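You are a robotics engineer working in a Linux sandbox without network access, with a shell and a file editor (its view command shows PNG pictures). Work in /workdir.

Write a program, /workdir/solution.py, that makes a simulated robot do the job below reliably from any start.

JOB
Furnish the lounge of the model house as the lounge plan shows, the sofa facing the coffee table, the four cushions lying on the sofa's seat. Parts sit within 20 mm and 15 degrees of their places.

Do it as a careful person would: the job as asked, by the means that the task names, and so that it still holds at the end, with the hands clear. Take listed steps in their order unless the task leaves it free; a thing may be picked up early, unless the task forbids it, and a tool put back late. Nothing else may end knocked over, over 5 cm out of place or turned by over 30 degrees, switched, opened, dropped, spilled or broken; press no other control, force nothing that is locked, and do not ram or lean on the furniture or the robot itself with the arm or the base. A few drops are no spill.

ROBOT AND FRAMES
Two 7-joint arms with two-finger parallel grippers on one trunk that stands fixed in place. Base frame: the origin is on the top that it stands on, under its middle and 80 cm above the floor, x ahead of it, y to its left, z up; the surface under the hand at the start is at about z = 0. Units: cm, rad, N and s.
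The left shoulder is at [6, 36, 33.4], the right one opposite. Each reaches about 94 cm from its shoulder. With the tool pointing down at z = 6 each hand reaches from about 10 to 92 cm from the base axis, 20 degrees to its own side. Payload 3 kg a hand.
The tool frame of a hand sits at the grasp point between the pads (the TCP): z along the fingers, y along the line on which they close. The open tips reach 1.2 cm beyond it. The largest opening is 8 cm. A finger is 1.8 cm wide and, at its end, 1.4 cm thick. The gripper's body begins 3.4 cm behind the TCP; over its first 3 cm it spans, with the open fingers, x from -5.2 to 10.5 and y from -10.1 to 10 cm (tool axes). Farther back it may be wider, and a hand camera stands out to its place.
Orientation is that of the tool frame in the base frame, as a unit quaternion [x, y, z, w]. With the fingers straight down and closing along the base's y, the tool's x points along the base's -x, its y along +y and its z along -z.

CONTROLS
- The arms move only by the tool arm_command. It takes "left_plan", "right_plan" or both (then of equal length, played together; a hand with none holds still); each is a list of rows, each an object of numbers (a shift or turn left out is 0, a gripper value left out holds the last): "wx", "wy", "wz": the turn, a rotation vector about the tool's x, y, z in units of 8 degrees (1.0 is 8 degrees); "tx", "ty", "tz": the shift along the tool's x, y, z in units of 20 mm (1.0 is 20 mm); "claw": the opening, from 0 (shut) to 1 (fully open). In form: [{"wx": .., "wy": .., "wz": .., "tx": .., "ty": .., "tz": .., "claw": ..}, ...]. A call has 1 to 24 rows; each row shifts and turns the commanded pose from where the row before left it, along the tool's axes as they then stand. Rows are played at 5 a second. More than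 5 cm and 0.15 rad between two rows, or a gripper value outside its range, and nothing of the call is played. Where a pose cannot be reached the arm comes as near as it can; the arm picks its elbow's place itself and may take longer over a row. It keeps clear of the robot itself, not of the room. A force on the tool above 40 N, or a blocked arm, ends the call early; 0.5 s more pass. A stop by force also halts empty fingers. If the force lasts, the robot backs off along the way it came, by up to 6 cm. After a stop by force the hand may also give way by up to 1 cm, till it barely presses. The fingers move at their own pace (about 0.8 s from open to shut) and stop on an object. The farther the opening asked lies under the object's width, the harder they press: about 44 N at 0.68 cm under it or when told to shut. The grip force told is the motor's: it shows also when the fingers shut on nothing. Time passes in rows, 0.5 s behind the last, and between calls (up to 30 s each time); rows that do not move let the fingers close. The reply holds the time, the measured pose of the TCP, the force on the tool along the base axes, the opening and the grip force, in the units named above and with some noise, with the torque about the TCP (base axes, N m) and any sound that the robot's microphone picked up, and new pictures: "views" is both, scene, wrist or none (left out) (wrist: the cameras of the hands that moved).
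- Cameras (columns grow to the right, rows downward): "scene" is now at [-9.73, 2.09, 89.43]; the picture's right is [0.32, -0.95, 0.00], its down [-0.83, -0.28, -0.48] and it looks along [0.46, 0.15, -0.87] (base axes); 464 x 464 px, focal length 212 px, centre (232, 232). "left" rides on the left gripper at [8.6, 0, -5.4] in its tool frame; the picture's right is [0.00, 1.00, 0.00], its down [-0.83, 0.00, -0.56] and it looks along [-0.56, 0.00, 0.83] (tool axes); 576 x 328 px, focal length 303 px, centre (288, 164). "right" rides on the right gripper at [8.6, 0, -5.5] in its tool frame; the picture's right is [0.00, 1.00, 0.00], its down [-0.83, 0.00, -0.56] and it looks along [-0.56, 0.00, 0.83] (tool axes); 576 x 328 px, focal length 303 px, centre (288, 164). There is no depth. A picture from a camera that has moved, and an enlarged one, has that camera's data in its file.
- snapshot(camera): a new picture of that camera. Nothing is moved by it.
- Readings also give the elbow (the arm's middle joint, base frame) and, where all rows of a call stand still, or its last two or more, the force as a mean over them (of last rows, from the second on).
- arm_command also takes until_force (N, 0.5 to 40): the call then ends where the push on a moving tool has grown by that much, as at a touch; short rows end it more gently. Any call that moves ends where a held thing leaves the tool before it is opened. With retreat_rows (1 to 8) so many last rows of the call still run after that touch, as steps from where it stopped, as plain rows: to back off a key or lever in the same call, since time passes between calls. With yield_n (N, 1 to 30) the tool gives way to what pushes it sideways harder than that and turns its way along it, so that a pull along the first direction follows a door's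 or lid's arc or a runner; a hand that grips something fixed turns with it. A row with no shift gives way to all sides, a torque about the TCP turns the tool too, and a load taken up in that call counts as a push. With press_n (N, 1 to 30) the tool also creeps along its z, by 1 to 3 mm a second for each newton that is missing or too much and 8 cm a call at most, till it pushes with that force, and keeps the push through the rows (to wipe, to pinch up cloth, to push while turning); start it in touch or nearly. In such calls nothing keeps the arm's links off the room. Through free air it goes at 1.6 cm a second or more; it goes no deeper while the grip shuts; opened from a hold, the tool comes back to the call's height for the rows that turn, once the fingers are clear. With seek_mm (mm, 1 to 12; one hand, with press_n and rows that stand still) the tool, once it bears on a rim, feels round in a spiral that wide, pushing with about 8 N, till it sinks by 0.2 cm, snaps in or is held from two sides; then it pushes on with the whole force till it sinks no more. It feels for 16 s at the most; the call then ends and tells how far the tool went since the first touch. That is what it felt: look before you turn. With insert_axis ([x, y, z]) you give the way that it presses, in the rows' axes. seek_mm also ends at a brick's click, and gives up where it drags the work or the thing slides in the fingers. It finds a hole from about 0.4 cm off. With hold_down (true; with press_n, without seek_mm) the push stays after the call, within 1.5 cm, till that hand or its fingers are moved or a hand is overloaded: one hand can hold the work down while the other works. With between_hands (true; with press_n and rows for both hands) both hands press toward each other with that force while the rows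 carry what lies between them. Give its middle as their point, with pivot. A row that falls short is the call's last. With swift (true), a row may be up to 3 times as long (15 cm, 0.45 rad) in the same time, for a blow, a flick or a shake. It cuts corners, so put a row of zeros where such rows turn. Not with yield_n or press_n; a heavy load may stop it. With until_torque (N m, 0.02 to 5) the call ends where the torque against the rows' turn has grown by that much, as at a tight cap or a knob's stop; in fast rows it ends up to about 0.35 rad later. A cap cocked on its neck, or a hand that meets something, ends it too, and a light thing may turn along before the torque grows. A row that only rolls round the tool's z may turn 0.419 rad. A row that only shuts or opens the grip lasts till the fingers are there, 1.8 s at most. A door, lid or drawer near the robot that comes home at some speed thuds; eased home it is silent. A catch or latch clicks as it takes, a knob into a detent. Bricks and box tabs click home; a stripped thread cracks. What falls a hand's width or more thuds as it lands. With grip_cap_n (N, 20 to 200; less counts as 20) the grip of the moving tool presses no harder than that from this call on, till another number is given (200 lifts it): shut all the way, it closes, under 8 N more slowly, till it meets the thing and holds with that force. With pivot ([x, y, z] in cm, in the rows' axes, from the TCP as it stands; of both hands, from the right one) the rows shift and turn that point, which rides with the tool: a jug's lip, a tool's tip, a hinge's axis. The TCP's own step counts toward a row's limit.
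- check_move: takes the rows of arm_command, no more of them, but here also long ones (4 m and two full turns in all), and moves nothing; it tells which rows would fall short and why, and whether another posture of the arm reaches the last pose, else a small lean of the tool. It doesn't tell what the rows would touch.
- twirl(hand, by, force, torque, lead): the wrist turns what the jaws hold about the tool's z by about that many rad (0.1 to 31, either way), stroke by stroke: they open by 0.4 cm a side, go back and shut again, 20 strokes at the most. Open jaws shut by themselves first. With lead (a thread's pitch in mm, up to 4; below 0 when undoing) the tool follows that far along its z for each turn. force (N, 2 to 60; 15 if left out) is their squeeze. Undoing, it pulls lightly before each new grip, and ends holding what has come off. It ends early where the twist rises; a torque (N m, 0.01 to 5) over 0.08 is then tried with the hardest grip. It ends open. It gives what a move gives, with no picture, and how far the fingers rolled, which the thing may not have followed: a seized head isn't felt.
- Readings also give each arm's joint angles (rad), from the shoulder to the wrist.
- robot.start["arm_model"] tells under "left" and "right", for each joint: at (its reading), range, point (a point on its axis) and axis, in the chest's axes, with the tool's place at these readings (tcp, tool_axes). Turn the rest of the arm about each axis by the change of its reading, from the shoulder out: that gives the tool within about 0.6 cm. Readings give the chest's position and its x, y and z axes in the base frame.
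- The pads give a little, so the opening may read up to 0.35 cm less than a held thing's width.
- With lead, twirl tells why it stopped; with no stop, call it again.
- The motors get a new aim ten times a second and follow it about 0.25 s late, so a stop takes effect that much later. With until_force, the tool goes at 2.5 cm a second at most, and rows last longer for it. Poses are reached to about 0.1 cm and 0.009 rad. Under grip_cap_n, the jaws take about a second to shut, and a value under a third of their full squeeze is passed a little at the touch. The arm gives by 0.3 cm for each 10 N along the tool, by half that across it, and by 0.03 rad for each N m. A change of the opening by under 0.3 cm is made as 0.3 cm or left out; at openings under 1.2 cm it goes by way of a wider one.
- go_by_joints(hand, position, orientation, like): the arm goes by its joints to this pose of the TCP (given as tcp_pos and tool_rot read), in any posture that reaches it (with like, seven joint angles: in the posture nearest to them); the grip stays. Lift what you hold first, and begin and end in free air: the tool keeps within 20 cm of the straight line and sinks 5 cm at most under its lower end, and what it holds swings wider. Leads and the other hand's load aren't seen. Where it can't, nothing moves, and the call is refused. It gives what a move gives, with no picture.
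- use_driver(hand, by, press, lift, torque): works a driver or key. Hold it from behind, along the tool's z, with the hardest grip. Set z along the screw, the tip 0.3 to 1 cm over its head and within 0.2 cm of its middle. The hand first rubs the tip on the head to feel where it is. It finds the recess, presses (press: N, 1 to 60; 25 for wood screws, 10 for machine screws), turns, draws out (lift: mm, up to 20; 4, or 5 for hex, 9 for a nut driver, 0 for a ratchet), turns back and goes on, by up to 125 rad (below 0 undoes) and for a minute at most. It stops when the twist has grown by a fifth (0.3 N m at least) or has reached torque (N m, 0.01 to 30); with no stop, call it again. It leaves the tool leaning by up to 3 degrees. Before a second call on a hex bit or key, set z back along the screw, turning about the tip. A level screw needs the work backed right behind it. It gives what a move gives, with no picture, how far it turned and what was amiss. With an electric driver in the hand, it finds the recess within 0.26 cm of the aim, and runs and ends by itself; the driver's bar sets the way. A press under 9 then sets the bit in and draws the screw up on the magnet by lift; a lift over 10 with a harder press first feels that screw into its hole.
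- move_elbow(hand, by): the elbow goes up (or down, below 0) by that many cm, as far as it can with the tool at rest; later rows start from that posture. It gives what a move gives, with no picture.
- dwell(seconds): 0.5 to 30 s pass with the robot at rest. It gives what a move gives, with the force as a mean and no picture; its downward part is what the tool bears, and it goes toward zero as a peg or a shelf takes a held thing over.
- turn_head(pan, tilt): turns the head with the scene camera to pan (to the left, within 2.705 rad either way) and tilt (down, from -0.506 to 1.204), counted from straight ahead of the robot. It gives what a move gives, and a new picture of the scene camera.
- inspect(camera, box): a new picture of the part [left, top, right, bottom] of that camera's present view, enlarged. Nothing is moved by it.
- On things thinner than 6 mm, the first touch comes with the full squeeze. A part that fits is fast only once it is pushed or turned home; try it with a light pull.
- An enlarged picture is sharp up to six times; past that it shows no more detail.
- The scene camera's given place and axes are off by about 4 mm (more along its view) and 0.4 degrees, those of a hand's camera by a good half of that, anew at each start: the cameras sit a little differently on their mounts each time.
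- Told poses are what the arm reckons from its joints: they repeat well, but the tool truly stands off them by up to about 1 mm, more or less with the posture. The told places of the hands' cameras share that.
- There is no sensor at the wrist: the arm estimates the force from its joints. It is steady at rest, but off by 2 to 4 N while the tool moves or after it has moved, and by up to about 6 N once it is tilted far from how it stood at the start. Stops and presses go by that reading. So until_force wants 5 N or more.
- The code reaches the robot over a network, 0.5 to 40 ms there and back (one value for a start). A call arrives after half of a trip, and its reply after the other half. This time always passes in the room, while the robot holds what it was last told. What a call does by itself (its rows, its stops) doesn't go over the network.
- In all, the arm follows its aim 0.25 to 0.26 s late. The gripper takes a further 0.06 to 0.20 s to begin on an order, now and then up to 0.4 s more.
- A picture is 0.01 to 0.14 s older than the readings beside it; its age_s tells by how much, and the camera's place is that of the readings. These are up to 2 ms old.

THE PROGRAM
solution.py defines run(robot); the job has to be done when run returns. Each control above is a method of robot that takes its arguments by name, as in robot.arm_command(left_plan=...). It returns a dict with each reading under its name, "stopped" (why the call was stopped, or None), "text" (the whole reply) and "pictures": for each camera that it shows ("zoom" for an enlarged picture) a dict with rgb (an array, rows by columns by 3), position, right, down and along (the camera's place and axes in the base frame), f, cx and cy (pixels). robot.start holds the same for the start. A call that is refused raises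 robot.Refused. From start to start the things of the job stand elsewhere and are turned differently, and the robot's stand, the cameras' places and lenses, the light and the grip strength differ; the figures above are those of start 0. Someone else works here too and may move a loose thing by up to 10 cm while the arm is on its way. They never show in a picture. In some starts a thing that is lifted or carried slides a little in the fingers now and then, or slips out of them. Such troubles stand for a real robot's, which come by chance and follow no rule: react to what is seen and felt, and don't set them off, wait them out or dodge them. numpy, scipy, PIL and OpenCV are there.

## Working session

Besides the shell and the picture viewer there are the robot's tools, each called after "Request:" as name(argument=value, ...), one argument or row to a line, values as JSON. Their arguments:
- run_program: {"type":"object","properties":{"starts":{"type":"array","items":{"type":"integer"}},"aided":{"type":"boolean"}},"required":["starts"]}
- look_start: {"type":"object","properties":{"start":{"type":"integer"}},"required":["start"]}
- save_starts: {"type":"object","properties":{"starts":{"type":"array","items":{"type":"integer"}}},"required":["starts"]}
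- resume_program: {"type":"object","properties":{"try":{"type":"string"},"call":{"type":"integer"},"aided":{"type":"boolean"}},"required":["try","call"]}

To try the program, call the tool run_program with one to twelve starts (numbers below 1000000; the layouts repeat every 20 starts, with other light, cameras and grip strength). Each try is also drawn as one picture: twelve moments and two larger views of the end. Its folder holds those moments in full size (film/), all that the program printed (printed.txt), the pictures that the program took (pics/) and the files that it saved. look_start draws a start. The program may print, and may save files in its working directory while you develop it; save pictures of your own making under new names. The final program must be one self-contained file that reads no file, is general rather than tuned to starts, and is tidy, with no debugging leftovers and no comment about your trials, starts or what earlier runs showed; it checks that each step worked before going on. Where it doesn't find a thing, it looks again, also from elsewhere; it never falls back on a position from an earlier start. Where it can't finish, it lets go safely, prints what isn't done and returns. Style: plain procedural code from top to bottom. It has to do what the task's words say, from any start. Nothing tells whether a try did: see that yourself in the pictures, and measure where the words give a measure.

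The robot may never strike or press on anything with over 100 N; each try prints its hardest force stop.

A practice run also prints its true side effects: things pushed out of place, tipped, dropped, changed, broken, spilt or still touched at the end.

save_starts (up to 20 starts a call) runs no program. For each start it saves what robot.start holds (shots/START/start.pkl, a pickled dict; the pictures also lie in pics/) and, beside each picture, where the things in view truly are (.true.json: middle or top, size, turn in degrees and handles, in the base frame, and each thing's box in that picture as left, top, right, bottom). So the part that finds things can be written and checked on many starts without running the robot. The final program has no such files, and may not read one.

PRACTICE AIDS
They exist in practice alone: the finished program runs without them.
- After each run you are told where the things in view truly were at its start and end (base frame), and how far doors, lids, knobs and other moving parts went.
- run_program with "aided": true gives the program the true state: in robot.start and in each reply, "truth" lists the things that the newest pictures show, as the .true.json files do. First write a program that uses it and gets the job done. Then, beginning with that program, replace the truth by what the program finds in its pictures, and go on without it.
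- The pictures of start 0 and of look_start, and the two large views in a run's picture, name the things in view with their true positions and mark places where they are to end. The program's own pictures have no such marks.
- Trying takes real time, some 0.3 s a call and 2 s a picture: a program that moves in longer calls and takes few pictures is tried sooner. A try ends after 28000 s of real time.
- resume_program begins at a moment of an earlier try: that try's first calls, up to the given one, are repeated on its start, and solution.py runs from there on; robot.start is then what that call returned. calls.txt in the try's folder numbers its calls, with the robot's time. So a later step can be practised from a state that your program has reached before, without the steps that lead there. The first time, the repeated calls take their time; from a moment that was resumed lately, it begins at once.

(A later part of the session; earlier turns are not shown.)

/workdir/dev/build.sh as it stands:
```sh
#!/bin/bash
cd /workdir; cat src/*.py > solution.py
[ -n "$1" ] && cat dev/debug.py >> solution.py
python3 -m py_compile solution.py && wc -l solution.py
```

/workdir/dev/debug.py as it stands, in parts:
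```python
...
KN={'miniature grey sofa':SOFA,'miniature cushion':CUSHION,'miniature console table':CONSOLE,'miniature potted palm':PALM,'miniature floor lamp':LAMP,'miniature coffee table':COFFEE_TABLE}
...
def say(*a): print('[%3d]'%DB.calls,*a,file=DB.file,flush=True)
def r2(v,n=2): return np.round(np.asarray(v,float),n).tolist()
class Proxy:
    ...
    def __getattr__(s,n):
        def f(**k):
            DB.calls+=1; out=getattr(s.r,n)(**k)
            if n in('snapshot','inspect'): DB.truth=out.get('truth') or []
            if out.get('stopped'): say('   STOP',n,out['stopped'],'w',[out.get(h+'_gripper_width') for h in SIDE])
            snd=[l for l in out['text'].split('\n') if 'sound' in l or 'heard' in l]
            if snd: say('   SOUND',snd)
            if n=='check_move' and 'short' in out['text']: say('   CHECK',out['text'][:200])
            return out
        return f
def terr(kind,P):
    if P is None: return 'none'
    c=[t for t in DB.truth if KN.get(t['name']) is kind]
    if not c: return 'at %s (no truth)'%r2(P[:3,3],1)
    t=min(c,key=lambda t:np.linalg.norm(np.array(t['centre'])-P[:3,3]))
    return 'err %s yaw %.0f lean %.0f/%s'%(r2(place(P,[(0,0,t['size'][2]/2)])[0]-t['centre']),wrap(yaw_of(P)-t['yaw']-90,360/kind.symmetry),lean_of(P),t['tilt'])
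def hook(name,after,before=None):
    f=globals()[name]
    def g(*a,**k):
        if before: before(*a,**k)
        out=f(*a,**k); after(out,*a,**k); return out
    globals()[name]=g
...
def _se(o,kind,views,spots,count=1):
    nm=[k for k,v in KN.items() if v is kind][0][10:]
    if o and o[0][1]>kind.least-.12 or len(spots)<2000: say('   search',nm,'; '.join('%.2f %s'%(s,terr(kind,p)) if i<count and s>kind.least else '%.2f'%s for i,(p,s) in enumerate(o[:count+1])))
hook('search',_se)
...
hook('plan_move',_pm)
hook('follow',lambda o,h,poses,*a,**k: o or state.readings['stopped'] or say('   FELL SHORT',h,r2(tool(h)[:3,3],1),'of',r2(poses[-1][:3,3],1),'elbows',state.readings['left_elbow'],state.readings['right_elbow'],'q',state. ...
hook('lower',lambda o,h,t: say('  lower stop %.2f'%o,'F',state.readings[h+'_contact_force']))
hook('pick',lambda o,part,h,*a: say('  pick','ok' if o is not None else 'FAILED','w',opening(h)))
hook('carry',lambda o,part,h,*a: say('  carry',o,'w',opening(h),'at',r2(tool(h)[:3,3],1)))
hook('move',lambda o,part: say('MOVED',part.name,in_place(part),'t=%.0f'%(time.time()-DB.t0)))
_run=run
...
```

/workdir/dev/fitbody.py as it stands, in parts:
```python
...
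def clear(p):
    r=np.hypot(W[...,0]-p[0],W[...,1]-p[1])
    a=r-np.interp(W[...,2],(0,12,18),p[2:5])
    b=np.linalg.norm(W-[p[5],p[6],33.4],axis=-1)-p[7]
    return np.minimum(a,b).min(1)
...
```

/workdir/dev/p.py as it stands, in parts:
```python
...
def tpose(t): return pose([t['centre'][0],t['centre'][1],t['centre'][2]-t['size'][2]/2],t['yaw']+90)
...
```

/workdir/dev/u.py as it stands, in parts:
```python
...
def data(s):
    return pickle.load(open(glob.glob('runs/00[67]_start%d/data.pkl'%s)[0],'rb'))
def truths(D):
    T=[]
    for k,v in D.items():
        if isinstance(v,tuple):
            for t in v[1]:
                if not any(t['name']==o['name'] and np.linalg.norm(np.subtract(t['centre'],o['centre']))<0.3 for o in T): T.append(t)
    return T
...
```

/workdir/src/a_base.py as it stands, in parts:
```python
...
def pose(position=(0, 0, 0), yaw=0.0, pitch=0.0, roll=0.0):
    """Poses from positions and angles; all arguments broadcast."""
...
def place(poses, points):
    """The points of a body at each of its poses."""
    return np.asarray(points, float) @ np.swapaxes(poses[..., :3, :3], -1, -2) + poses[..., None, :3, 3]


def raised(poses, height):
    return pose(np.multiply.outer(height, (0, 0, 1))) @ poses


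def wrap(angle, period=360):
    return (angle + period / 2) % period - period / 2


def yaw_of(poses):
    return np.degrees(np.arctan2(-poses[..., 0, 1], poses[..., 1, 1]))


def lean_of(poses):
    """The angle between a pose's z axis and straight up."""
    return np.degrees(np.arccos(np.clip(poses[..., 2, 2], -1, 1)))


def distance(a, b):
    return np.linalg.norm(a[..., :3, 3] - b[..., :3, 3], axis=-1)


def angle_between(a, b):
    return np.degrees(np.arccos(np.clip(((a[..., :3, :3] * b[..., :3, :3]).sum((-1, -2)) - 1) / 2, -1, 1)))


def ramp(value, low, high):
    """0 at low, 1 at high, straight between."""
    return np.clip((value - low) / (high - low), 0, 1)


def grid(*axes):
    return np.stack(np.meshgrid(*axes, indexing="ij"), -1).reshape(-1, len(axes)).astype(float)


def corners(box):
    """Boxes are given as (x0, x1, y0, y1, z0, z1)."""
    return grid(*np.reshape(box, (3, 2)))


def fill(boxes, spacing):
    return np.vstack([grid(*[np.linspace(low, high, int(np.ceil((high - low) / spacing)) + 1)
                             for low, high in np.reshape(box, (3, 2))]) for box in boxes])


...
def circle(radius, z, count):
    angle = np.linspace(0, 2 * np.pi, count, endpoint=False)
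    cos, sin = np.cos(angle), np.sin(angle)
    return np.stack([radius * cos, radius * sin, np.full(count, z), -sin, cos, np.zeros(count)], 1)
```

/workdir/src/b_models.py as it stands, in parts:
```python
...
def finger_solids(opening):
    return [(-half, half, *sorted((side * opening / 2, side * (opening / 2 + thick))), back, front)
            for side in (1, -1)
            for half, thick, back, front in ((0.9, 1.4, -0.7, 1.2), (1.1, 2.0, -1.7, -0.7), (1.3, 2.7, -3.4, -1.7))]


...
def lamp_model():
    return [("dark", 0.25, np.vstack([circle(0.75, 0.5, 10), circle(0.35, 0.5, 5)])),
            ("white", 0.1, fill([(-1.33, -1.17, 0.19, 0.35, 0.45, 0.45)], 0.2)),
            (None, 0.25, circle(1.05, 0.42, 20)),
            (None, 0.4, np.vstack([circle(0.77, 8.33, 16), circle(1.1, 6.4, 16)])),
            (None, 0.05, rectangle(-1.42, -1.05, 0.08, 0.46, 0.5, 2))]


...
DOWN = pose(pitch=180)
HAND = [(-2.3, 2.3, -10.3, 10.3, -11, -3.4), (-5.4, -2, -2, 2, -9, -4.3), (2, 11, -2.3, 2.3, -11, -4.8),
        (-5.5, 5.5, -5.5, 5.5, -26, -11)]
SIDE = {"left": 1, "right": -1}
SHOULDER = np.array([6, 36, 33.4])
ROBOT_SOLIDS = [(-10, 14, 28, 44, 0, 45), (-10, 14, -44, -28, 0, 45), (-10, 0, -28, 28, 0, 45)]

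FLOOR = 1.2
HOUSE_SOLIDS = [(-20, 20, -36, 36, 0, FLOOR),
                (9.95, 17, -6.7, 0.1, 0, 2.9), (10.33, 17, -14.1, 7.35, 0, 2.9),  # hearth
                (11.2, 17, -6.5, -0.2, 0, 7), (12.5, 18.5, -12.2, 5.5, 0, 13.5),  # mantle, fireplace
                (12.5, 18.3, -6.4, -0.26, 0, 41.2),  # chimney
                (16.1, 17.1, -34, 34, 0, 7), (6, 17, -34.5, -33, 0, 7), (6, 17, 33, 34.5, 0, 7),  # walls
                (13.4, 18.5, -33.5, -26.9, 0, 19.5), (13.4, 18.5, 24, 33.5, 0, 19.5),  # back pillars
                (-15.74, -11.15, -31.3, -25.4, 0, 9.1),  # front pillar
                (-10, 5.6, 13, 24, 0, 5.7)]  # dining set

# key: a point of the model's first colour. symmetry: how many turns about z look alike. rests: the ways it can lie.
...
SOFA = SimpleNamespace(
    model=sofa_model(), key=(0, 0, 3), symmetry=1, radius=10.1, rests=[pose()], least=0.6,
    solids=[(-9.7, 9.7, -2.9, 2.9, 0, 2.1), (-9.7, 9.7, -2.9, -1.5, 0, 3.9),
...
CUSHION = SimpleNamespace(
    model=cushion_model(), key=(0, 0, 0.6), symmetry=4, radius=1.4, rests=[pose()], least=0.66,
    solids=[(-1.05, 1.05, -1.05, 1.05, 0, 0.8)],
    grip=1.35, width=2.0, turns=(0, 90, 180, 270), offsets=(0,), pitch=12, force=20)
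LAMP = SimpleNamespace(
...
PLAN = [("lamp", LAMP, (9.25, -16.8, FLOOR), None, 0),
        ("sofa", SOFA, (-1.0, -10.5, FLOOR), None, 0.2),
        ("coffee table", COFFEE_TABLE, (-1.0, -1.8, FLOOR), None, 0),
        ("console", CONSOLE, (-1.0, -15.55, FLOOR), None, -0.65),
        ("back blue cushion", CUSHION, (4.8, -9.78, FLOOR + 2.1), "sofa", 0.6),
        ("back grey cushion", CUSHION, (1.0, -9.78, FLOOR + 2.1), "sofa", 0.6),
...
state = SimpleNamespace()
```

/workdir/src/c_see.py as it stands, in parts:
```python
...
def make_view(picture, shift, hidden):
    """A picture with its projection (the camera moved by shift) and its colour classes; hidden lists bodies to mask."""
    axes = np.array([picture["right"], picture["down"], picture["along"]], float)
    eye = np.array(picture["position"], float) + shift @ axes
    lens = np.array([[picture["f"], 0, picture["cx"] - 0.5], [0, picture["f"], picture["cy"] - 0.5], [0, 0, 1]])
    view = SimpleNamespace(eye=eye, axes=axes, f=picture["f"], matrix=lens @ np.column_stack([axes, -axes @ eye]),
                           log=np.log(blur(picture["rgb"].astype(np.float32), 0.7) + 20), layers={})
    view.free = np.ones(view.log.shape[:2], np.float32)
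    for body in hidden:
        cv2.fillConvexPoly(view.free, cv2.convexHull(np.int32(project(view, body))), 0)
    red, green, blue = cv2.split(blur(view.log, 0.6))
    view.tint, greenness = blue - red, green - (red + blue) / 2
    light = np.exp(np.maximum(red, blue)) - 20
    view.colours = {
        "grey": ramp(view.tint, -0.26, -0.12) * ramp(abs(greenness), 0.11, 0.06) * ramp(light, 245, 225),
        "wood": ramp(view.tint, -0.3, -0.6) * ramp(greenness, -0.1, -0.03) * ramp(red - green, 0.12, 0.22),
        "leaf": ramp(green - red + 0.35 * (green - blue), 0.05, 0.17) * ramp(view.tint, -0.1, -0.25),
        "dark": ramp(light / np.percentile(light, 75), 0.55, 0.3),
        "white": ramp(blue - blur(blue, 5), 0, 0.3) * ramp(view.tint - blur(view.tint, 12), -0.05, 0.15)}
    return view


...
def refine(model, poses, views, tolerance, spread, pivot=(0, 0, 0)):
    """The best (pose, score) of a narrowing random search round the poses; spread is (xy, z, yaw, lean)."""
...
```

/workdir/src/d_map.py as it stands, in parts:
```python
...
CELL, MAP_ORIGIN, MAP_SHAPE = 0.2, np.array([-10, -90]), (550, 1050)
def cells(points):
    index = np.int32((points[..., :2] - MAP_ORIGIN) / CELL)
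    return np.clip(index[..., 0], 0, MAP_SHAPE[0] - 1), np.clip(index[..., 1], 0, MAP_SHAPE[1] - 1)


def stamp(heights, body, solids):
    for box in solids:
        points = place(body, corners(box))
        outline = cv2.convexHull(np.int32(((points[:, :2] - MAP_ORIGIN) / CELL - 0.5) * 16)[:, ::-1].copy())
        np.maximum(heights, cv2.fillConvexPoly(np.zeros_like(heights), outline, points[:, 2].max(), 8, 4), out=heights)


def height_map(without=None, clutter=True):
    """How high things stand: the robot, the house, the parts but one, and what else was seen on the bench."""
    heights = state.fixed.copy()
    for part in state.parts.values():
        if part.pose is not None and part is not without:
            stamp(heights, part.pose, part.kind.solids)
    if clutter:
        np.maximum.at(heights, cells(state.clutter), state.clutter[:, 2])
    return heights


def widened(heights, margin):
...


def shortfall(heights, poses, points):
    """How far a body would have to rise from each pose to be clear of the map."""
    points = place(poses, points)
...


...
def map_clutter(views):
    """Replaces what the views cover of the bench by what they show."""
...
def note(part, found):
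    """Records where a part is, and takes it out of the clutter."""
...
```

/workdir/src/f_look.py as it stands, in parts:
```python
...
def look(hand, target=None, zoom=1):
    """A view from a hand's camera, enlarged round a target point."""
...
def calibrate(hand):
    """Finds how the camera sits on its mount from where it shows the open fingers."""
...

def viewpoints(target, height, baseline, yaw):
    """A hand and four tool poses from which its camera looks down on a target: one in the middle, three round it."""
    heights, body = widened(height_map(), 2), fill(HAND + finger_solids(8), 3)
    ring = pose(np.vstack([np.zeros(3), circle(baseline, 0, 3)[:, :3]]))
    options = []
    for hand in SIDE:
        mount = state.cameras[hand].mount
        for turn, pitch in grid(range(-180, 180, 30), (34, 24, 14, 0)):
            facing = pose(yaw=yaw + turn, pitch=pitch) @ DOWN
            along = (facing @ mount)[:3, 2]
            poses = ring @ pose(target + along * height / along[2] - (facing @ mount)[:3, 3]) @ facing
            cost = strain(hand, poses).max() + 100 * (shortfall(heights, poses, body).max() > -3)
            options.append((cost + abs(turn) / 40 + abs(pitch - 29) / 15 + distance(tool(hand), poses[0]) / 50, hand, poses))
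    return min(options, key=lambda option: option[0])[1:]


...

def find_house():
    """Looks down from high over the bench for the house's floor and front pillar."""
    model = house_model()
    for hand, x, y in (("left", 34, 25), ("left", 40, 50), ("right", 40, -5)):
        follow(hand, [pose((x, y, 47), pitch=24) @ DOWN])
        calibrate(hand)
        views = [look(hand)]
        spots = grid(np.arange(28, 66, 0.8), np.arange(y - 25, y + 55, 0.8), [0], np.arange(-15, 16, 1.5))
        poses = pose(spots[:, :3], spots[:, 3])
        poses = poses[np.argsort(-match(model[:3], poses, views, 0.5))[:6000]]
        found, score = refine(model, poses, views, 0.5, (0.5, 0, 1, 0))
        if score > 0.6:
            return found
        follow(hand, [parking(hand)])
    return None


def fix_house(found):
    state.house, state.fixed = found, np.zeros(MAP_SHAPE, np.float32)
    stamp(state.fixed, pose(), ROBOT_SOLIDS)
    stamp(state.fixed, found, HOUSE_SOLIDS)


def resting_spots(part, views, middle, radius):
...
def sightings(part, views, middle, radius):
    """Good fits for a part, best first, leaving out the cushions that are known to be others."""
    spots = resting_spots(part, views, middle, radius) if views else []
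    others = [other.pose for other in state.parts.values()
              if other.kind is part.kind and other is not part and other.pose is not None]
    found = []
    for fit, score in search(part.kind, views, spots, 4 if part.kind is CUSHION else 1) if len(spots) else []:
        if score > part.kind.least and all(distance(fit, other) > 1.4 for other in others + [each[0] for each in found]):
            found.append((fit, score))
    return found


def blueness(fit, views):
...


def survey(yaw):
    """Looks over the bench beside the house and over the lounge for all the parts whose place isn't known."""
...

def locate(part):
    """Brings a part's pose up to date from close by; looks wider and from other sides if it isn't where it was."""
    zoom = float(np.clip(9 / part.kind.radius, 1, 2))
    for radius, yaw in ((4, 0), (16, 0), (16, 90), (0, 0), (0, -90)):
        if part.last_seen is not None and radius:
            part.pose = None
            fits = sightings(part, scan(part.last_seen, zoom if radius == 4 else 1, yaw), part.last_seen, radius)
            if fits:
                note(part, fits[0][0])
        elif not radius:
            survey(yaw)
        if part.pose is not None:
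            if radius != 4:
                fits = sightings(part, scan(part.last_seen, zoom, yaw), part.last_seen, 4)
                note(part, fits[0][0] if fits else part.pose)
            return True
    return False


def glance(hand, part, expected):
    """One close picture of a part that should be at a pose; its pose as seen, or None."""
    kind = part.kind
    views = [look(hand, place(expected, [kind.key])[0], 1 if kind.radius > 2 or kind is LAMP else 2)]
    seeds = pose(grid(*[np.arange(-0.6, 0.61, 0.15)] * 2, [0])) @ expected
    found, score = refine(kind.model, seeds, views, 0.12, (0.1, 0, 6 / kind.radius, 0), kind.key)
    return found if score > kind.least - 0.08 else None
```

View /workdir/v/a.png

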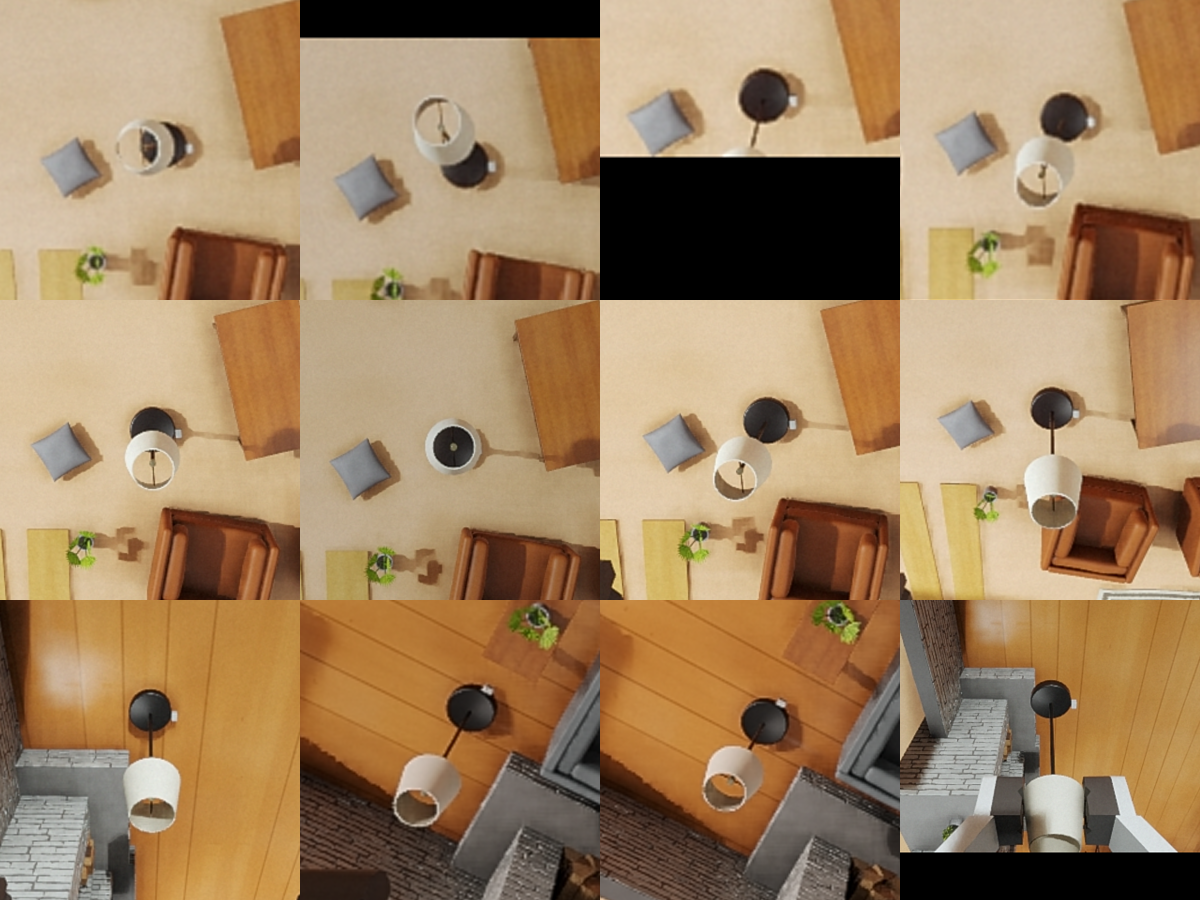

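```bash
cd /workdir && cp -r src dev/src_v1 && python3 - <<'E'
import re
def sub(f,a,b):
    s=open(f).read(); assert s.count(a)==1,(f,a,s.count(a)); open(f,'w').write(s.replace(a,b))
f='src/b_models.py'
sub(f,'''    return [("dark", 0.25, np.vstack([circle(0.75, 0.5, 10), circle(0.35, 0.5, 5)])),
            ("white", 0.1, fill([(-1.33, -1.17, 0.19, 0.35, 0.45, 0.45)], 0.2)),
            (None, 0.25, circle(1.05, 0.42, 20)),
            (None, 0.4, np.vstack([circle(0.77, 8.33, 16), circle(1.1, 6.4, 16)])),
''','''    return [("dark", 0.2, np.vstack([circle(0.75, 0.5, 10), circle(0.35, 0.5, 5)])),
            ("white", 0.1, fill([(-1.33, -1.17, 0.19, 0.35, 0.45, 0.45)], 0.2)),
            ("pale", 0.2, circle(0.9, 7.4, 12)),
            (None, 0.2, circle(1.05, 0.42, 20)),
            (None, 0.3, np.vstack([circle(0.77, 8.33, 16), circle(1.1, 6.4, 16)])),
''')
sub(f,'''SIDE = {"left": 1''','''HAND_POINTS = np.vstack([fill(HAND[:3], 5)] + [circle(5.5, z, 8)[:, :3] for z in (-12, -20, -28)])
PICK_GAP, RELEASE_GAP = 0.9, 0.55
SIDE = {"left": 1''')
sub(f,'''ROBOT_SOLIDS = [(-10, 14, 28, 44, 0, 45), (-10, 14, -44, -28, 0, 45), (-10, 0, -28, 28, 0, 45)]
''','')
sub(f,'''                (-10, 5.6, 13, 24, 0, 5.7)]  # dining set
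''','''                (-10, 5.6, 13, 24, 0, 5.7),  # dining set
                (-15, 60, -150, -80, 0, 30), (-25, 60, 50, 150, 0, 42), (27, 60, -80, 50, 0, 42)]  # the workshop round it
''')
sub(f,'grip=1.35, width=2.0, turns=(0, 90, 180, 270), offsets=(0,), pitch=12','grip=1.35, width=2.0, turns=(0, 90, 180, 270), offsets=(0,), pitch=36')
sub(f,'rests=[pose()], least=0.6,','rests=[pose()], least=0.7,')
f='src/c_see.py'
sub(f,'''        "dark": ramp(light / np.percentile(light, 75), 0.55, 0.3),
''','''        "dark": ramp(relative, 0.55, 0.3),
        "pale": ramp(relative, 0.55, 0.75) * ramp(view.tint, -0.33, -0.2),
''')
sub(f,'''    view.colours = {''','''    relative = light / np.percentile(light, 75)
    view.colours = {''')
sub('src/d_map.py','How high things stand: the robot, the house,','How high things stand: the house,')
E
cat > src/e_move.py <<'E'


# ---------------------------------------------------------------- moving the arms

def tool(hand):
    result = pose(state.readings[hand + "_tcp_pos"])
    result[:3, :3] = Rotation.from_quat(state.readings[hand + "_tool_rot"]).as_matrix()
    return result


def opening(hand):
    return state.readings[hand + "_gripper_width"]


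def twist(hand, poses):
    """The tool's yaw counted from the middle of the last joint's range, and the yaw at that middle."""
    offset = poses[..., :3, 3] - SHOULDER * (1, SIDE[hand], 1)
    middle = np.degrees(np.arctan2(offset[..., 1], offset[..., 0])) - 45 * SIDE[hand]
    return wrap(yaw_of(poses) - middle), middle


def room_to_robot(poses):
    """How far a hand stays from the head's mast, the arms' feet and the shoulder of a parked arm."""
    x, y, z = np.moveaxis(place(poses, HAND_POINTS), -1, 0)
    foot = np.hypot(x - 6.5, abs(y) - 35.4) - np.interp(z, (12, 18), (9.6, 6.2))
    shoulder = np.sqrt((x - 9) ** 2 + (abs(y) - 28) ** 2 + (z - SHOULDER[2]) ** 2) - 5.9
    return np.minimum(np.minimum(foot, shoulder), x).min(-1)


def strain(hand, poses):
    """A cost that grows toward the limits of an arm's reach and room, and is 100 or more beyond them."""
    axis, shoulder = poses[..., :3, 2], SHOULDER * (1, SIDE[hand], 1)
    flange = poses[..., :3, 3] - 20.7 * axis
    inward = shoulder - flange - ((shoulder - flange) * axis).sum(-1, keepdims=True) * axis
    wrist = flange + 8.8 * inward / np.linalg.norm(inward, axis=-1, keepdims=True)
    reach, turned, room = np.linalg.norm(wrist - shoulder, axis=-1), abs(twist(hand, poses)[0]), room_to_robot(poses)
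    beyond = (reach < 24) | (reach > 69.5) | (turned > 148) | (lean_of(poses) < 128) | (room < -1)
    beyond |= state.wrist_limit[cells(wrist)] > wrist[..., 2]
    return 2 * ramp(reach, 31, 24) + 2 * ramp(reach, 63, 69.5) + ramp(turned, 110, 148) + 4 * ramp(room, 2, -1) + 100 * beyond


def rows_along(start, poses, step, turn):
    """The rows that lead through the poses, none longer than step or turn, each with the pose that it ends at."""
    rows = []
    for target in poses:
        count = int(np.ceil(max(distance(start, target) / step, angle_between(start, target) / turn, 1e-6)))
        spin = Rotation.from_matrix(start[:3, :3].T @ target[:3, :3]).as_rotvec() / count
        shift = start[:3, :3].T @ (target - start)[:3, 3] / count
        for index in range(count):
            values = [*Rotation.from_rotvec(-spin * index).apply(shift) / 2, *np.degrees(spin) / 8]
            end = pose(shift * (index + 1))
            end[:3, :3] = Rotation.from_rotvec(spin * (index + 1)).as_matrix()
            rows.append((dict(zip(("tx", "ty", "tz", "wx", "wy", "wz"), map(float, values))), start @ end))
        start = target
    return rows


def follow(hand, poses, step=4.0, **options):
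    """Moves the tool through the poses; True if it arrived without a stop."""
    rows = rows_along(tool(hand), poses, step, 1.9 * step + 0.4)
    for first in range(0, len(rows), 24):
        plan, ends = zip(*rows[first:first + 24])
        state.readings = state.robot.arm_command(**{hand + "_plan": list(plan)}, **options)
        if state.readings["stopped"] or distance(tool(hand), ends[-1]) > 1 or angle_between(tool(hand), ends[-1]) > 4:
            return False
    return True


def rise(hand, height, step=4.0):
    return follow(hand, [raised(tool(hand), height)], step)


def set_jaws(hand, width, force=20):
    if abs(width - opening(hand)) > 0.1:
        state.readings = state.robot.arm_command(**{hand + "_plan": [{"claw": min(1.0, width / 8)}]}, grip_cap_n=force)


def thinned(path, count):
    return list(path[np.linspace(0, len(path) - 1, min(count, len(path))).round().astype(int)])


def reachable(hand, poses):
    """Asks the robot whether the tool can go through the poses from where it is."""
    plan = [row for row, _ in rows_along(tool(hand), poses, 150, 120)]
    return "short" not in state.robot.check_move(**{hand + "_plan": plan[:24]})["text"]


def route(hand, start, end, part=None, hold=None):
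    """Poses from above start to above end that clear everything, round or over it, as low as may be."""
    body = fill(HAND + finger_solids(8 if part is None else part.kind.width), 2.6)
    if part is not None:
        body = np.vstack([body, place(np.linalg.inv(hold), fill(part.kind.solids, 2.0))])
    heights = widened(height_map(without=part), 1.8)
    yaws = [sum(twist(hand, each)) for each in (start, end)]
    first, last = [Rotation.from_matrix((pose(yaw=-yaw) @ each)[:3, :3]) for yaw, each in zip(yaws, (start, end))]
    count = int(np.clip(max(distance(start, end) / 1.6, abs(yaws[1] - yaws[0]) / 5), 4, 60))
    share = np.linspace(0, 1, count)[:, None]
    bends = grid(*[np.array([0, -0.35, 0.35, -0.8, 0.8]) * max(distance(start, end), 15)] * 2, [0])
    best_cost, best = np.inf, None
    for turned in (share, np.clip(1.6 * share, 0, 1), np.clip(1.6 * share - 0.6, 0, 1)):
        path = pose(yaw=yaws[0] + turned[:, 0] * (yaws[1] - yaws[0]))
        path[:, :3, :3] @= (first * Rotation.from_rotvec(turned * (first.inv() * last).as_rotvec())).as_matrix()
        for bend in bends:
            path[:, :3, 3] = (1 - share) * start[:3, 3] + share * end[:3, 3] + 2 * share * (1 - share) * bend
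            cost = 0.1 * distance(path[1:], path[:-1]).sum()
            if cost < best_cost:
                z = maximum_filter1d(path[:, 2, 3] + np.maximum(shortfall(heights, path, body) + 1.5, 0), 3)
                lift = np.minimum(np.maximum.accumulate(z), np.maximum.accumulate(z[::-1])[::-1]) - path[:, 2, 3]
                strains = strain(hand, raised(path, lift))
                cost += lift.mean() + 0.3 * lift.max() + strains.max() + 2 * strains.mean()
                if cost < best_cost:
                    best_cost, best = cost, raised(path, lift)
    return best


def glide(hand, target):
    """Takes an empty hand to a pose in free air, if the robot says that it can."""
    path = route(hand, tool(hand), target)
    return reachable(hand, [*thinned(path, 16), target]) and follow(hand, [*path[::2], path[-1], target])


def make_way(hand):
    """Parks the other hand."""
    for other in SIDE:
        if other != hand and distance(tool(other), parking(other)) > 3:
            park(other)


def parking(hand):
    return pose((32, 62 * SIDE[hand], 47), 30 * SIDE[hand]) @ DOWN


def park(hand):
    """Takes a hand out of the way; one that is hemmed in goes up in front of the robot first, then by its joints."""
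    target = parking(hand)
    if not glide(hand, target):
        glide(hand, pose((38, 0, 47), yaw_of(tool(hand))) @ DOWN)
        rise(hand, max(0, 47 - tool(hand)[2, 3]))
        state.readings = state.robot.go_by_joints(
            hand=hand, position=target[:3, 3].tolist(), orientation=Rotation.from_matrix(target[:3, :3]).as_quat().tolist(),
            like=state.parked_joints[hand])


def lower(hand, target):
    """Feels down to a pose; returns how far above it the tool stopped."""
    if tool(hand)[2, 3] < target[2, 3] + 1.8 or follow(hand, [raised(target, 1.5)], 1.0, until_force=9):
        follow(hand, [target], 0.2, until_force=6)
    return tool(hand)[2, 3] - target[2, 3]
E
python3 -c "import numpy; print(numpy.__version__)"
```

```text
2.3.5
```

```bash
cd /workdir && python3 - <<'E'
def sub(f,a,b):
    s=open(f).read(); assert s.count(a)==1,(f,a,s.count(a)); open(f,'w').write(s.replace(a,b))
f='src/e_move.py'
sub(f,'''    return best


def glide''','''    return np.array([*best[:-1:2], best[-1], raised(end, max(0, shortfall(heights, end, body) + 1.5))])


def glide''')
sub(f,'''    """Takes an empty hand to a pose in free air, if the robot says that it can."""
    path = route(hand, tool(hand), target)
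    return reachable(hand, [*thinned(path, 16), target]) and follow(hand, [*path[::2], path[-1], target])
''','''    """Takes an empty hand to a pose, or to the free air above it, if the robot says that it can."""
    path = route(hand, tool(hand), target)
    return reachable(hand, thinned(path, 16)) and follow(hand, path)
''')
f='src/f_look.py'
s=open(f).read()
a=s.index('def viewpoints'); b=s.index('def find_house')
s=s[:a]+'''def viewpoints(target, yaw):
    """Ways to look down on a target, best first: a hand and four tool poses, one in the middle and three round it."""
    heights, body = widened(height_map(), 2), fill(HAND + finger_solids(8), 3)
    ring = pose(np.vstack([np.zeros(3), circle(6, 0, 3)[:, :3]]))
    options = []
    for hand in SIDE:
        mount = state.cameras[hand].mount
        for turn, pitch in grid(range(-180, 180, 30), (34, 24, 14, 0)):
            facing = pose(yaw=yaw + turn, pitch=pitch) @ DOWN
            along = (facing @ mount)[:3, 2]
            poses = ring @ pose(target + along * 33 / along[2] - (facing @ mount)[:3, 3]) @ facing
            cost = strain(hand, poses).max() + 100 * (shortfall(heights, poses, body).max() > -3)
            options.append((cost + abs(turn) / 40 + abs(pitch - 29) / 15 + distance(tool(hand), poses[0]) / 50, hand, poses))
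    return [option[1:] for option in sorted(options, key=lambda option: option[0]) if option[0] < 100]


def scan(target, zoom=1, yaw=0):
    """Views of a target from four places, which also bring the clutter up to date."""
    for hand, poses in viewpoints(np.array(target, float), yaw)[:12]:
        make_way(hand)
        if glide(hand, poses[0]) and reachable(hand, poses):
            set_jaws(hand, 8)
            if not state.cameras[hand].sure:
                calibrate(hand)
            views = [look(hand, target, zoom)] + [look(hand, target, zoom) for each in poses[1:] if follow(hand, [each])]
            if len(views) == len(poses):
                map_clutter(views)
                return views
    return []


'''+s[b:]
s=s.replace('''    stamp(state.fixed, pose(), ROBOT_SOLIDS)
    stamp(state.fixed, found, HOUSE_SOLIDS)
''','''    stamp(state.fixed, found, HOUSE_SOLIDS)
    state.wrist_limit = widened(state.fixed, 10) + 6
''')
a=s.index('def locate'); b=s.index('def glance')
s=s[:a]+'''def look_near(part, middle, radius, zoom, yaw):
    """Looks for a part near a point; True if it is there."""
    part.pose = None
    fits = sightings(part, scan(middle, zoom, yaw), middle, radius)
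    if fits:
        note(part, fits[0][0])
    return bool(fits)


def locate(part):
    """Brings a part's pose up to date from close by; looks wider and from other sides if it isn't where it was."""
    origin, zoom = part.last_seen, float(np.clip(9 / part.kind.radius, 1, 2))
    if origin is not None and look_near(part, origin, 4, zoom, 0):
        return True
    for nearby, yaw in ((True, 0), (True, 90), (False, 0), (False, -90)):
        if not nearby:
            survey(yaw)
        elif origin is not None:
            look_near(part, origin, 16, 1, yaw)
        if part.pose is not None:
            if look_near(part, part.last_seen, 4, zoom, yaw + 30):
                return True
            part.mistaken.append(part.last_seen)
    return False


'''+s[b:]
s=s.replace('''        if score > part.kind.least and all(distance(fit, other) > 1.4 for other in others + [each[0] for each in found]):
            found.append((fit, score))
    return found
''','''        if score > part.kind.least and all(distance(fit, other) > 1.4 for other in others + [each[0] for each in found]):
            key = place(fit, [part.kind.key])[0]
            found.append((fit, score - 0.1 * sum(np.linalg.norm(key - spot) < 2 for spot in part.mistaken)))
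    return sorted(found, key=lambda each: -each[1])
''')
open(f,'w').write(s)
E
cat > src/g_work.py <<'E'


# ---------------------------------------------------------------- planning one move

def aim(part):
    """The pose to set a part down at: its spot on the plan, following what it stands on."""
    spot = part.spot + (0, part.nudge, 0)
    if part.base is None:
        return state.house @ pose(spot)
    base = state.parts[part.base]
    turn = wrap(yaw_of(base.pose) - yaw_of(state.house), 360 / base.kind.symmetry)
    return pose((*base.pose[:2, 3], 0), yaw_of(state.house) + turn) @ pose(spot - (*base.spot[:2], 0))


def in_place(part, slack=1.0):
    """Whether a part stands well within the job's limits; more slack comes nearer to them."""
    if part.pose is None or part.base and not in_place(state.parts[part.base], 1.4):
        return False
    turn = wrap(yaw_of(part.pose) - yaw_of(state.house), 360 / part.kind.symmetry)
    return (distance(part.pose, state.house @ pose(part.spot)) < 1.3 * slack and distance(part.pose, aim(part)) < 0.7 * slack
            and abs(turn) < slack * min(10, 40 / part.kind.radius) and lean_of(part.pose) < 10)


def grasps(part, source):
    """Tool poses that can take a part lying at a pose, and their costs."""
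    kind = part.kind
    turn, pitch, offset = grid(kind.turns, range(-kind.pitch, kind.pitch + 1, 12), kind.offsets).T
    poses = source @ pose(np.column_stack([offset, 0 * offset, kind.grip + 0 * offset]), turn, pitch) @ DOWN
    foot = place(source, corners(kind.solids[0]))[:, 2].min()
    foot = max(foot, 0 if lean_of(source) < 45 else state.fixed[cells(source[:3, 3])])
    lift = np.maximum(0, foot + 0.15 - place(poses, corners((-0.9, 0.9, -2, 2, 1.2, 1.2)))[..., 2].min(1))
    usable = (abs(poses[:, 2, 1]) < 0.2) & (lean_of(poses) > 125)
    cost = (180 - lean_of(poses)) / 15 + abs(offset) / kind.radius * 3 + 5 * abs(poses[:, 2, 1])
    for failed in part.failed:
        cost += 6 * ((distance(poses, failed) < 0.8) & (angle_between(poses, failed) < 20))
    return raised(poses, lift)[usable], cost[usable]


def crowding(maps, poses, points):
    """A cost that grows as a body comes near the things on the map, and is 100 or more where it runs into them."""
    points = place(poses, points)
    index = cells(points)
    overlaps = [np.clip((heights[index] - points[..., 2]).max(-1), 0, 1.5) for heights in maps]
    return 10 * overlaps[0] + 3 * overlaps[1] + 1.2 * overlaps[2] + 0.5 * overlaps[3] + 100 * (overlaps[0] > 1.2)


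def plan_moves(part, source, targets):
    """The ways to take a part from a pose to any of the targets, as (cost, hand, grasp pose, release pose)."""
    picks, costs = grasps(part, source)
    maps = [[widened(heights, margin) for margin in (0, 0.2, 0.5, 1.0)] for heights in (height_map(part), height_map())]
    body = fill(HAND[:3], 1.0)
    body = np.vstack([body[(body[:, 2] > -6) | (body[:, 2] < -10.5) | (body[:, 0] < -5)], fill(HAND[3:], 3)])
    fingers = [fill(finger_solids(part.kind.width + extra), 0.4) for extra in (PICK_GAP, RELEASE_GAP)]
    costs = costs + crowding(maps[0], picks, fingers[0]) + 2 * crowding(maps[1], picks, body)
    kept = np.argsort(costs)[:120]
    picks, costs = picks[kept], costs[kept]
    drops = targets[:, None] @ np.linalg.inv(source) @ picks
    costs = costs + [crowding(maps[0], each, fingers[1]) + 2 * crowding(maps[0], each, body) for each in drops]
    moves = []
    for hand in SIDE:
        total = costs + (180 - lean_of(drops)) / 15 + abs(twist(hand, picks)[0] - twist(hand, drops)[0]) / 250
        total += sum(np.maximum(strain(hand, poses), strain(hand, raised(poses, 6))) for poses in (picks, drops))
        total += 0.5 * (distance(tool(hand), parking(hand)) < 3)
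        moves += [(total[best, index], hand, picks[index], drops[best, index]) for index, best in enumerate(total.argmin(0))]
    return moves


def handover_poses(part):
    """Upright poses at a few free, level spots that both arms reach, from where a part can be taken anew."""
    spots = place(state.house, grid(np.arange(-28, 8, 1.0), np.arange(-62, -4, 1.0), [0]))
    spots[:, 2] = state.fixed[cells(spots)]
    heights = height_map(part)
    on_floor, on_bench = [cv2.distanceTransform(np.uint8(abs(heights - z) < 0.1), cv2.DIST_L2, 5) for z in (FLOOR, 0)]
    room = np.maximum(on_floor, on_bench)[cells(spots)] * CELL - part.kind.radius
    cost = sum(strain(hand, pose(spots + (0, 0, 8)) @ DOWN) for hand in SIDE) + 3 * ramp(room, 6, 0) + 1000 * (room < 0.5)
    cost += np.linalg.norm(spots - part.last_seen, axis=1) / 40
    chosen = []
    for _ in range(3):
        chosen.append(spots[np.argmin(cost)])
        cost += 2 * (np.linalg.norm(spots - chosen[-1], axis=1) < 6)
    return np.vstack([pose(spot, np.arange(0, 360 / part.kind.symmetry, 45)) for spot in chosen])


def choose_move(part):
    """The cheapest move that the robot can make, as (hand, grasp pose, release pose), or None.

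    It goes straight to the part's place, or else to a spot where the other hand or another grasp can take the part."""
    goals, stops = aim(part) @ pose(yaw=np.arange(0, 360, 360 / part.kind.symmetry)), handover_poses(part)
    onward = min(move[0] for move in plan_moves(part, stops[0], goals)) + (3 if lean_of(part.pose) < 45 else -6)
    moves = plan_moves(part, part.pose, goals) + [(cost + onward, *rest) for cost, *rest in plan_moves(part, part.pose, stops)]
    for cost, hand, grasp, release in sorted(moves, key=lambda move: move[0])[:30]:
        if cost < 90:
            make_way(hand)
            there = route(hand, tool(hand), hover(part, grasp))
            on = route(hand, grasp, release, part, np.linalg.inv(part.pose) @ grasp)
            if reachable(hand, [*thinned(there, 10), grasp, *thinned(on, 11), release]):
                return hand, grasp, release
    return None


# ---------------------------------------------------------------- making one move

def hover(part, grasp):
    return raised(grasp, 5 + 0.7 * part.kind.radius)


def holding(hand, part):
    return abs(opening(hand) - part.kind.width) < 0.55


def pick(part, hand, grasp):
    """Takes hold of a part after a last look at it. Returns the tool's pose in the part's frame, or None."""
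    hold = np.linalg.inv(part.pose) @ grasp
    if not glide(hand, hover(part, grasp)):
        part.failed.append(grasp)
        return None
    seen = glance(hand, part, part.pose)
    if seen is None:
        return None
    note(part, seen)
    grasp = seen @ hold
    set_jaws(hand, part.kind.width + PICK_GAP)
    if follow(hand, [raised(grasp, tool(hand)[2, 3] - grasp[2, 3])]) and lower(hand, grasp) < 0.3:
        hold = np.linalg.inv(seen) @ tool(hand)
        set_jaws(hand, 0, part.kind.force)
        if holding(hand, part):
            return hold
    part.failed.append(grasp)
    withdraw(hand, part)
    return None


def withdraw(hand, part):
    """Opens the fingers a little and rises straight out of the way."""
    if opening(hand) < part.kind.width + RELEASE_GAP - 0.2:
        set_jaws(hand, max(opening(hand), part.kind.width - 0.1) + RELEASE_GAP)
    end = hover(part, tool(hand))
    rise(hand, 2.5, 0.7)
    follow(hand, [end], 2)
    rise(hand, max(0, shortfall(widened(height_map(), 1), tool(hand), fill(finger_solids(8) + finger_solids(5), 0.7)) + 1))
    set_jaws(hand, 8)


def carry(part, hand, hold, target):
    """Carries a held part to above a target pose; True if it arrives in the fingers."""
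    path = route(hand, tool(hand), target @ hold, part, hold)
    return rise(hand, 1.2, 0.5) and follow(hand, path, 2.0) and holding(hand, part)


def regard(hand, part, hold):
    """The hold as the hand's camera shows it: a part can turn or slide in the fingers."""
    kind, expected = part.kind, tool(hand) @ np.linalg.inv(hold)
    views = [look(hand)]
    found, score = refine(kind.model, expected[None], views, 0.15, (0.15, 0.15, 10 / kind.radius, 3), hold[:3, 3])
    return hold


def put_down(hand, part, hold):
    """Sets a part that can't be carried on down at the nearest free spot, or else where it is."""
    options = handover_poses(part)
    carry(part, hand, hold, options[np.argmin(angle_between(options @ hold, tool(hand)))])
    if holding(hand, part):
        lower(hand, raised(tool(hand), hold[2, 3] - tool(hand)[2, 3] - 0.3))


def move(part):
    """One try at moving a part. Afterwards its pose is known again, or None if it has to be looked for."""
    chosen = choose_move(part)
    if chosen is None:
        return
    hand, grasp, release = chosen
    target = release @ np.linalg.inv(grasp) @ part.pose
    hold = pick(part, hand, grasp)
    if hold is None:
        return
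    if carry(part, hand, hold, target):
        hold = regard(hand, part, hold)
        release = target @ hold
        follow(hand, [raised(release, tool(hand)[2, 3] - release[2, 3])], 1.0)
        lower(hand, raised(release, -0.3))
    elif holding(hand, part):
        put_down(hand, part, hold)
    resting = tool(hand) @ np.linalg.inv(hold)
    part.pose, part.last_seen = None, place(resting, [part.kind.key])[0]
    withdraw(hand, part)
    if distance(resting, target) < 1.5:
        seen = glance(hand, part, raised(resting, target[2, 3] - resting[2, 3]))
        if seen is not None:
            note(part, seen)


# ---------------------------------------------------------------- the job

def check_lounge():
    """Measures every part in the lounge anew."""
    views = scan(place(state.house, [(0, -10, 3)])[0], 1.4, 90)
    for part in state.parts.values():
        if part.pose is not None and distance(part.pose, state.house @ pose(part.spot)) < 5:
            fits = sightings(part, views, part.last_seen, 1.5)
            if fits:
                note(part, fits[0][0])
            if not in_place(part) or not fits:
                locate(part)


def furnish():
    """Moves the parts in the plan's order, then checks them all, and goes round again for what is amiss."""
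    for round_number in range(4):
        for part in state.parts.values():
            for _ in range(5):
                if in_place(part) or part.base and not in_place(state.parts[part.base], 1.4):
                    break
                if not locate(part) or in_place(part):
                    break
                move(part)
        check_lounge()
        if all(in_place(part, 1 + 0.15 * round_number) for part in state.parts.values()):
            return


def let_go():
    """Sets down whatever a hand still holds, opens it and lifts it clear."""
    for hand in SIDE:
        if opening(hand) < 7.5:
            if state.readings[hand + "_grasp_force"] > 5:
                lower(hand, raised(tool(hand), 1.3 - tool(hand)[2, 3]))
                set_jaws(hand, opening(hand) + RELEASE_GAP)
            rise(hand, 10, 1)


def run(robot):
    state.robot, state.readings, state.random = robot, robot.start, np.random.default_rng(0)
    state.cameras, state.parked_joints, state.clutter, state.tints = {}, {}, np.zeros((0, 3)), []
    state.parts = {name: SimpleNamespace(name=name, kind=kind, spot=np.array(spot), base=base, nudge=nudge, pose=None,
                                         last_seen=None, failed=[], mistaken=[]) for name, kind, spot, base, nudge in PLAN}
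    for hand in SIDE:
        rise(hand, 47 - tool(hand)[2, 3])
    for hand in SIDE:
        follow(hand, [parking(hand)])
        state.parked_joints[hand] = state.readings[hand + "_joint angles"]
        set_jaws(hand, 8)
        calibrate(hand)
    house = find_house()
    if house is None:
        print("Not done: the model house wasn't found, so nothing was moved.")
        return
    fix_house(house)
    try:
        survey(0)
        furnish()
        for hand in SIDE:
            park(hand)
    except robot.Refused as refusal:
        print("The robot refused a command:", refusal)
        let_go()
    left = [part.name for part in state.parts.values() if not in_place(part, 1.45)]
    print("Not done: " + ", ".join(left) if left else "The lounge is furnished as the plan shows.")
E
python3 - <<'E'
def sub(f,a,b):
    s=open(f).read(); assert s.count(a)==1,(f,a,s.count(a)); open(f,'w').write(s.replace(a,b))
f='/workdir/dev/debug.py'
s=open(f).read()
a=s.index('def _pm'); b=s.index("hook('follow'")
s=s[:a]+'''DB.pm=[]
hook('plan_moves',lambda o,*a: DB.pm.append(min(m[0] for m in o) if o else 999))
def _pm(o,part):
    say(' plan',part.name,'onward/direct/stop',r2(DB.pm[-3:],1),*((o[0],'pick',r2(o[1][:3,3],1),'yaw %.0f lean %.0f'%(yaw_of(o[1]),180-lean_of(o[1])),'drop',r2(o[2][:3,3],1),'yaw %.0f lean %.0f'%(yaw_of(o[2]),180-lean_of(o[2]))) if o else ['NONE']))
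hook('choose_move',_pm)
'''+s[b:]
s=s.replace("say('   CHECK',out['text'][:200])","say('   CHECK',list(k)[0],len(list(k.values())[0]),'rows',out['text'][out['text'].find('('):][:110])")
s=s.replace("            return out\n        return f","            if n=='go_by_joints': say('   BYJOINTS',k['hand'])\n            return out\n        return f")
s=s.replace("say('   search',nm,'; '.join('%.2f %s'%(s,terr(kind,p)) if","say('   search',nm,'; '.join('%.2f %s'%(s,terr(kind,p))+(' tint %.2f'%blueness(p,views) if kind is CUSHION else '') if")
s=s.replace("say('MOVED',part.name,in_place(part),'t=%.0f'%(time.time()-DB.t0))","say('MOVED',part.name,in_place(part),'t=%.0f clock %.0f'%(time.time()-DB.t0,state.readings['clock']))")
s=s.replace("hook('carry',","hook('park',lambda o,h: abs(np.subtract(state.readings[h+'_joint angles'],state.parked_joints[h])).max()>.3 and say('  parked',h,state.readings[h+'_joint angles']))\nhook('carry',")
open(f,'w').write(s)
E
dev/build.sh debug
cat > dev/plantest.py <<'E'
exec(open('dev/p.py').read())
def setup(s):
    D=data(s); T=truths(D)
    state.readings={}
    for h in SIDE:
        P=parking(h); state.readings[h+'_tcp_pos']=P[:3,3]; state.readings[h+'_tool_rot']=Rotation.from_matrix(P[:3,:3]).as_quat()
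    state.parts = {name: SimpleNamespace(name=name, kind=kind, spot=np.array(spot), base=base, nudge=nudge, pose=None,last_seen=None, failed=[], mistaken=[]) for name, kind, spot, base, nudge in PLAN}
    fix_house(pose(D['H'])); cl=[np.zeros((0,3))]
    for t in T:
        if t['name'] in KN:
            p=[p for p in state.parts.values() if p.kind is KN[t['name']] and p.pose is None]
            if p:
                p[0].pose=tpose(t)
                if t['tilt']>45: p[0].pose=pose((*t['centre'][:2],.42),t['yaw'],77)@pose((0,0,-1))
                p[0].last_seen=p[0].pose[:3,3]
        elif 'size' in t and t['name']!='model house' and t['centre'][1]<D['H'][1]-36:
            a,b,c=np.array(t['size'])/2
            cl.append(place(pose(t['centre'],t['yaw']),fill([(-a,a,-b,b,c,c)],.2)))
    state.clutter=np.vstack(cl); state.clutter=state.clutter[state.clutter[:,2]>.25]
if __name__=='__main__':
  reachable=lambda *a: True; make_way=lambda h: None
  _pm=plan_moves; PM=[]
  def plan_moves(*a): o=_pm(*a); PM.append(round(float(min(m[0] for m in o)),1)); return o
  for s in map(int,sys.argv[1:]):
    setup(s); t0=time.time(); print('layout',s)
    for p in state.parts.values():
        for k in range(3):
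            if p.pose is None or in_place(p): break
            o=choose_move(p)
            if o is None: print('  ',p.name,'NONE',PM[-3:],p.pose[:2,3]); break
            h,g,r=o; print('  %-18s'%p.name,PM[-3:],h,g[:2,3].round(0),'yaw %.0f lean %.0f ->'%(yaw_of(g),180-lean_of(g)),r[:2,3].round(0),'yaw %.0f lean %.0f'%(yaw_of(r),180-lean_of(r)))
            p.pose=r@np.linalg.inv(g)@p.pose; p.last_seen=p.pose[:3,3]
    print('  t',round(time.time()-t0))
E
python3 dev/plantest.py 12 18 10
```

```text
1093 solution.py
layout 12
  lamp               [0.5, 1.9, 1.7] right [ 42. -32.] yaw -24 lean 0 -> [54.  9.] yaw 90 lean 0
  sofa               [0.5, 0.8, 0.5] right [30. 28.] yaw 90 lean 0 -> [44. 16.] yaw -0 lean 0
  coffee table       [0.6, 0.8, 0.5] left [ 39. -22.] yaw -115 lean 0 -> [44. 24.] yaw -0 lean 0
  console            [7.6, 10.8, 3.8] left [ 38. -13.] yaw -175 lean 0 -> [48. 10.] yaw 180 lean 0
  back blue cushion  [9.7, 9.2, 0.9] left [ 26. -19.] yaw -14 lean 0 -> [50. 17.] yaw -0 lean 0
  back grey cushion  [8.2, 8.4, 1.5] left [ 24. -25.] yaw -178 lean 0 -> [46. 17.] yaw 0 lean 0
  front grey cushion [3.8, 3.7, 0.8] left [ 22. -20.] yaw -95 lean 0 -> [42. 17.] yaw -90 lean 0
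  front blue cushion [7.6, 13.0, 5.8] left [ 19. -29.] yaw 165 lean 12 -> [38. 17.] yaw 180 lean 12
  palm               [0.6, 0.5, 0.5] left [ 20. -16.] yaw -124 lean 0 -> [47. 10.] yaw -90 lean 0
  t 3
layout 18
  lamp               [2.2, 0.9, 0.5] left [46. 10.] yaw 3 lean 0 -> [54. 49.] yaw 90 lean 0
  sofa               [0.5, 0.8, 0.6] left [30. 68.] yaw 90 lean 0 -> [44. 56.] yaw -0 lean 0
  coffee table       [0.8, 5.2, 3.3] left [34. 19.] yaw 1 lean 0 -> [45. 64.] yaw -0 lean 0
  console            [9.2, 11.8, 2.2] left [39. 25.] yaw -175 lean 0 -> [40. 50.] yaw -0 lean 0
  back blue cushion  [9.3, 11.7, 0.8] left [24. 13.] yaw 146 lean 12 -> [50. 57.] yaw 0 lean 12
  back grey cushion  [7.8, 16.5, 0.7] right [23. 19.] yaw 167 lean 0 -> [38. 22.] yaw 180 lean 0
  back grey cushion  [7.8, 8.9, 0.5] left [38. 22.] yaw -90 lean 0 -> [46. 57.] yaw -0 lean 0
  front grey cushion [3.6, 3.8, 0.5] left [39. 10.] yaw -106 lean 0 -> [42. 57.] yaw -90 lean 0
  front blue cushion [8.0, 12.4, 0.5] right [27. 18.] yaw 88 lean 0 -> [38. 22.] yaw 90 lean 0
  front blue cushion [8.2, 9.3, 0.5] left [38. 22.] yaw -90 lean 0 -> [38. 57.] yaw -0 lean 0
  palm               [0.7, 0.6, 0.5] left [41. 15.] yaw 180 lean 0 -> [47. 50.] yaw -105 lean 0
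  t 4
layout 10
  lamp               [2.1, 2.3, 0.5] left [34. -4.] yaw 168 lean 0 -> [54. 29.] yaw 90 lean 0
  sofa               [1.4, 8.8, 6.8] right [30. 44.] yaw 90 lean 24 -> [40. 36.] yaw -0 lean 24
  coffee table       [1.4, 0.8, 0.5] left [39. -2.] yaw -82 lean 0 -> [44. 44.] yaw -0 lean 0
  console            [7.9, 8.0, 0.5] left [36.  6.] yaw -8 lean 0 -> [44. 30.] yaw -0 lean 0
   back blue cushion NONE [124.2, 127.6, 1.0] [24.5  5.8]
  back grey cushion  [0.7, 0.7, 0.6] left [ 38. -10.] yaw 153 lean 0 -> [46. 37.] yaw -90 lean 0
  front grey cushion [4.8, 4.6, 0.5] left [29. -0.] yaw -154 lean 0 -> [42. 37.] yaw -90 lean 0
   front blue cushion NONE [125.2, 125.1, 0.7] [19.4 -0.5]
  palm               [0.7, 27.9, 147.3] right [ 45. -14.] yaw 99 lean 29 -> [46. 30.] yaw -0 lean 48
  t 3
```

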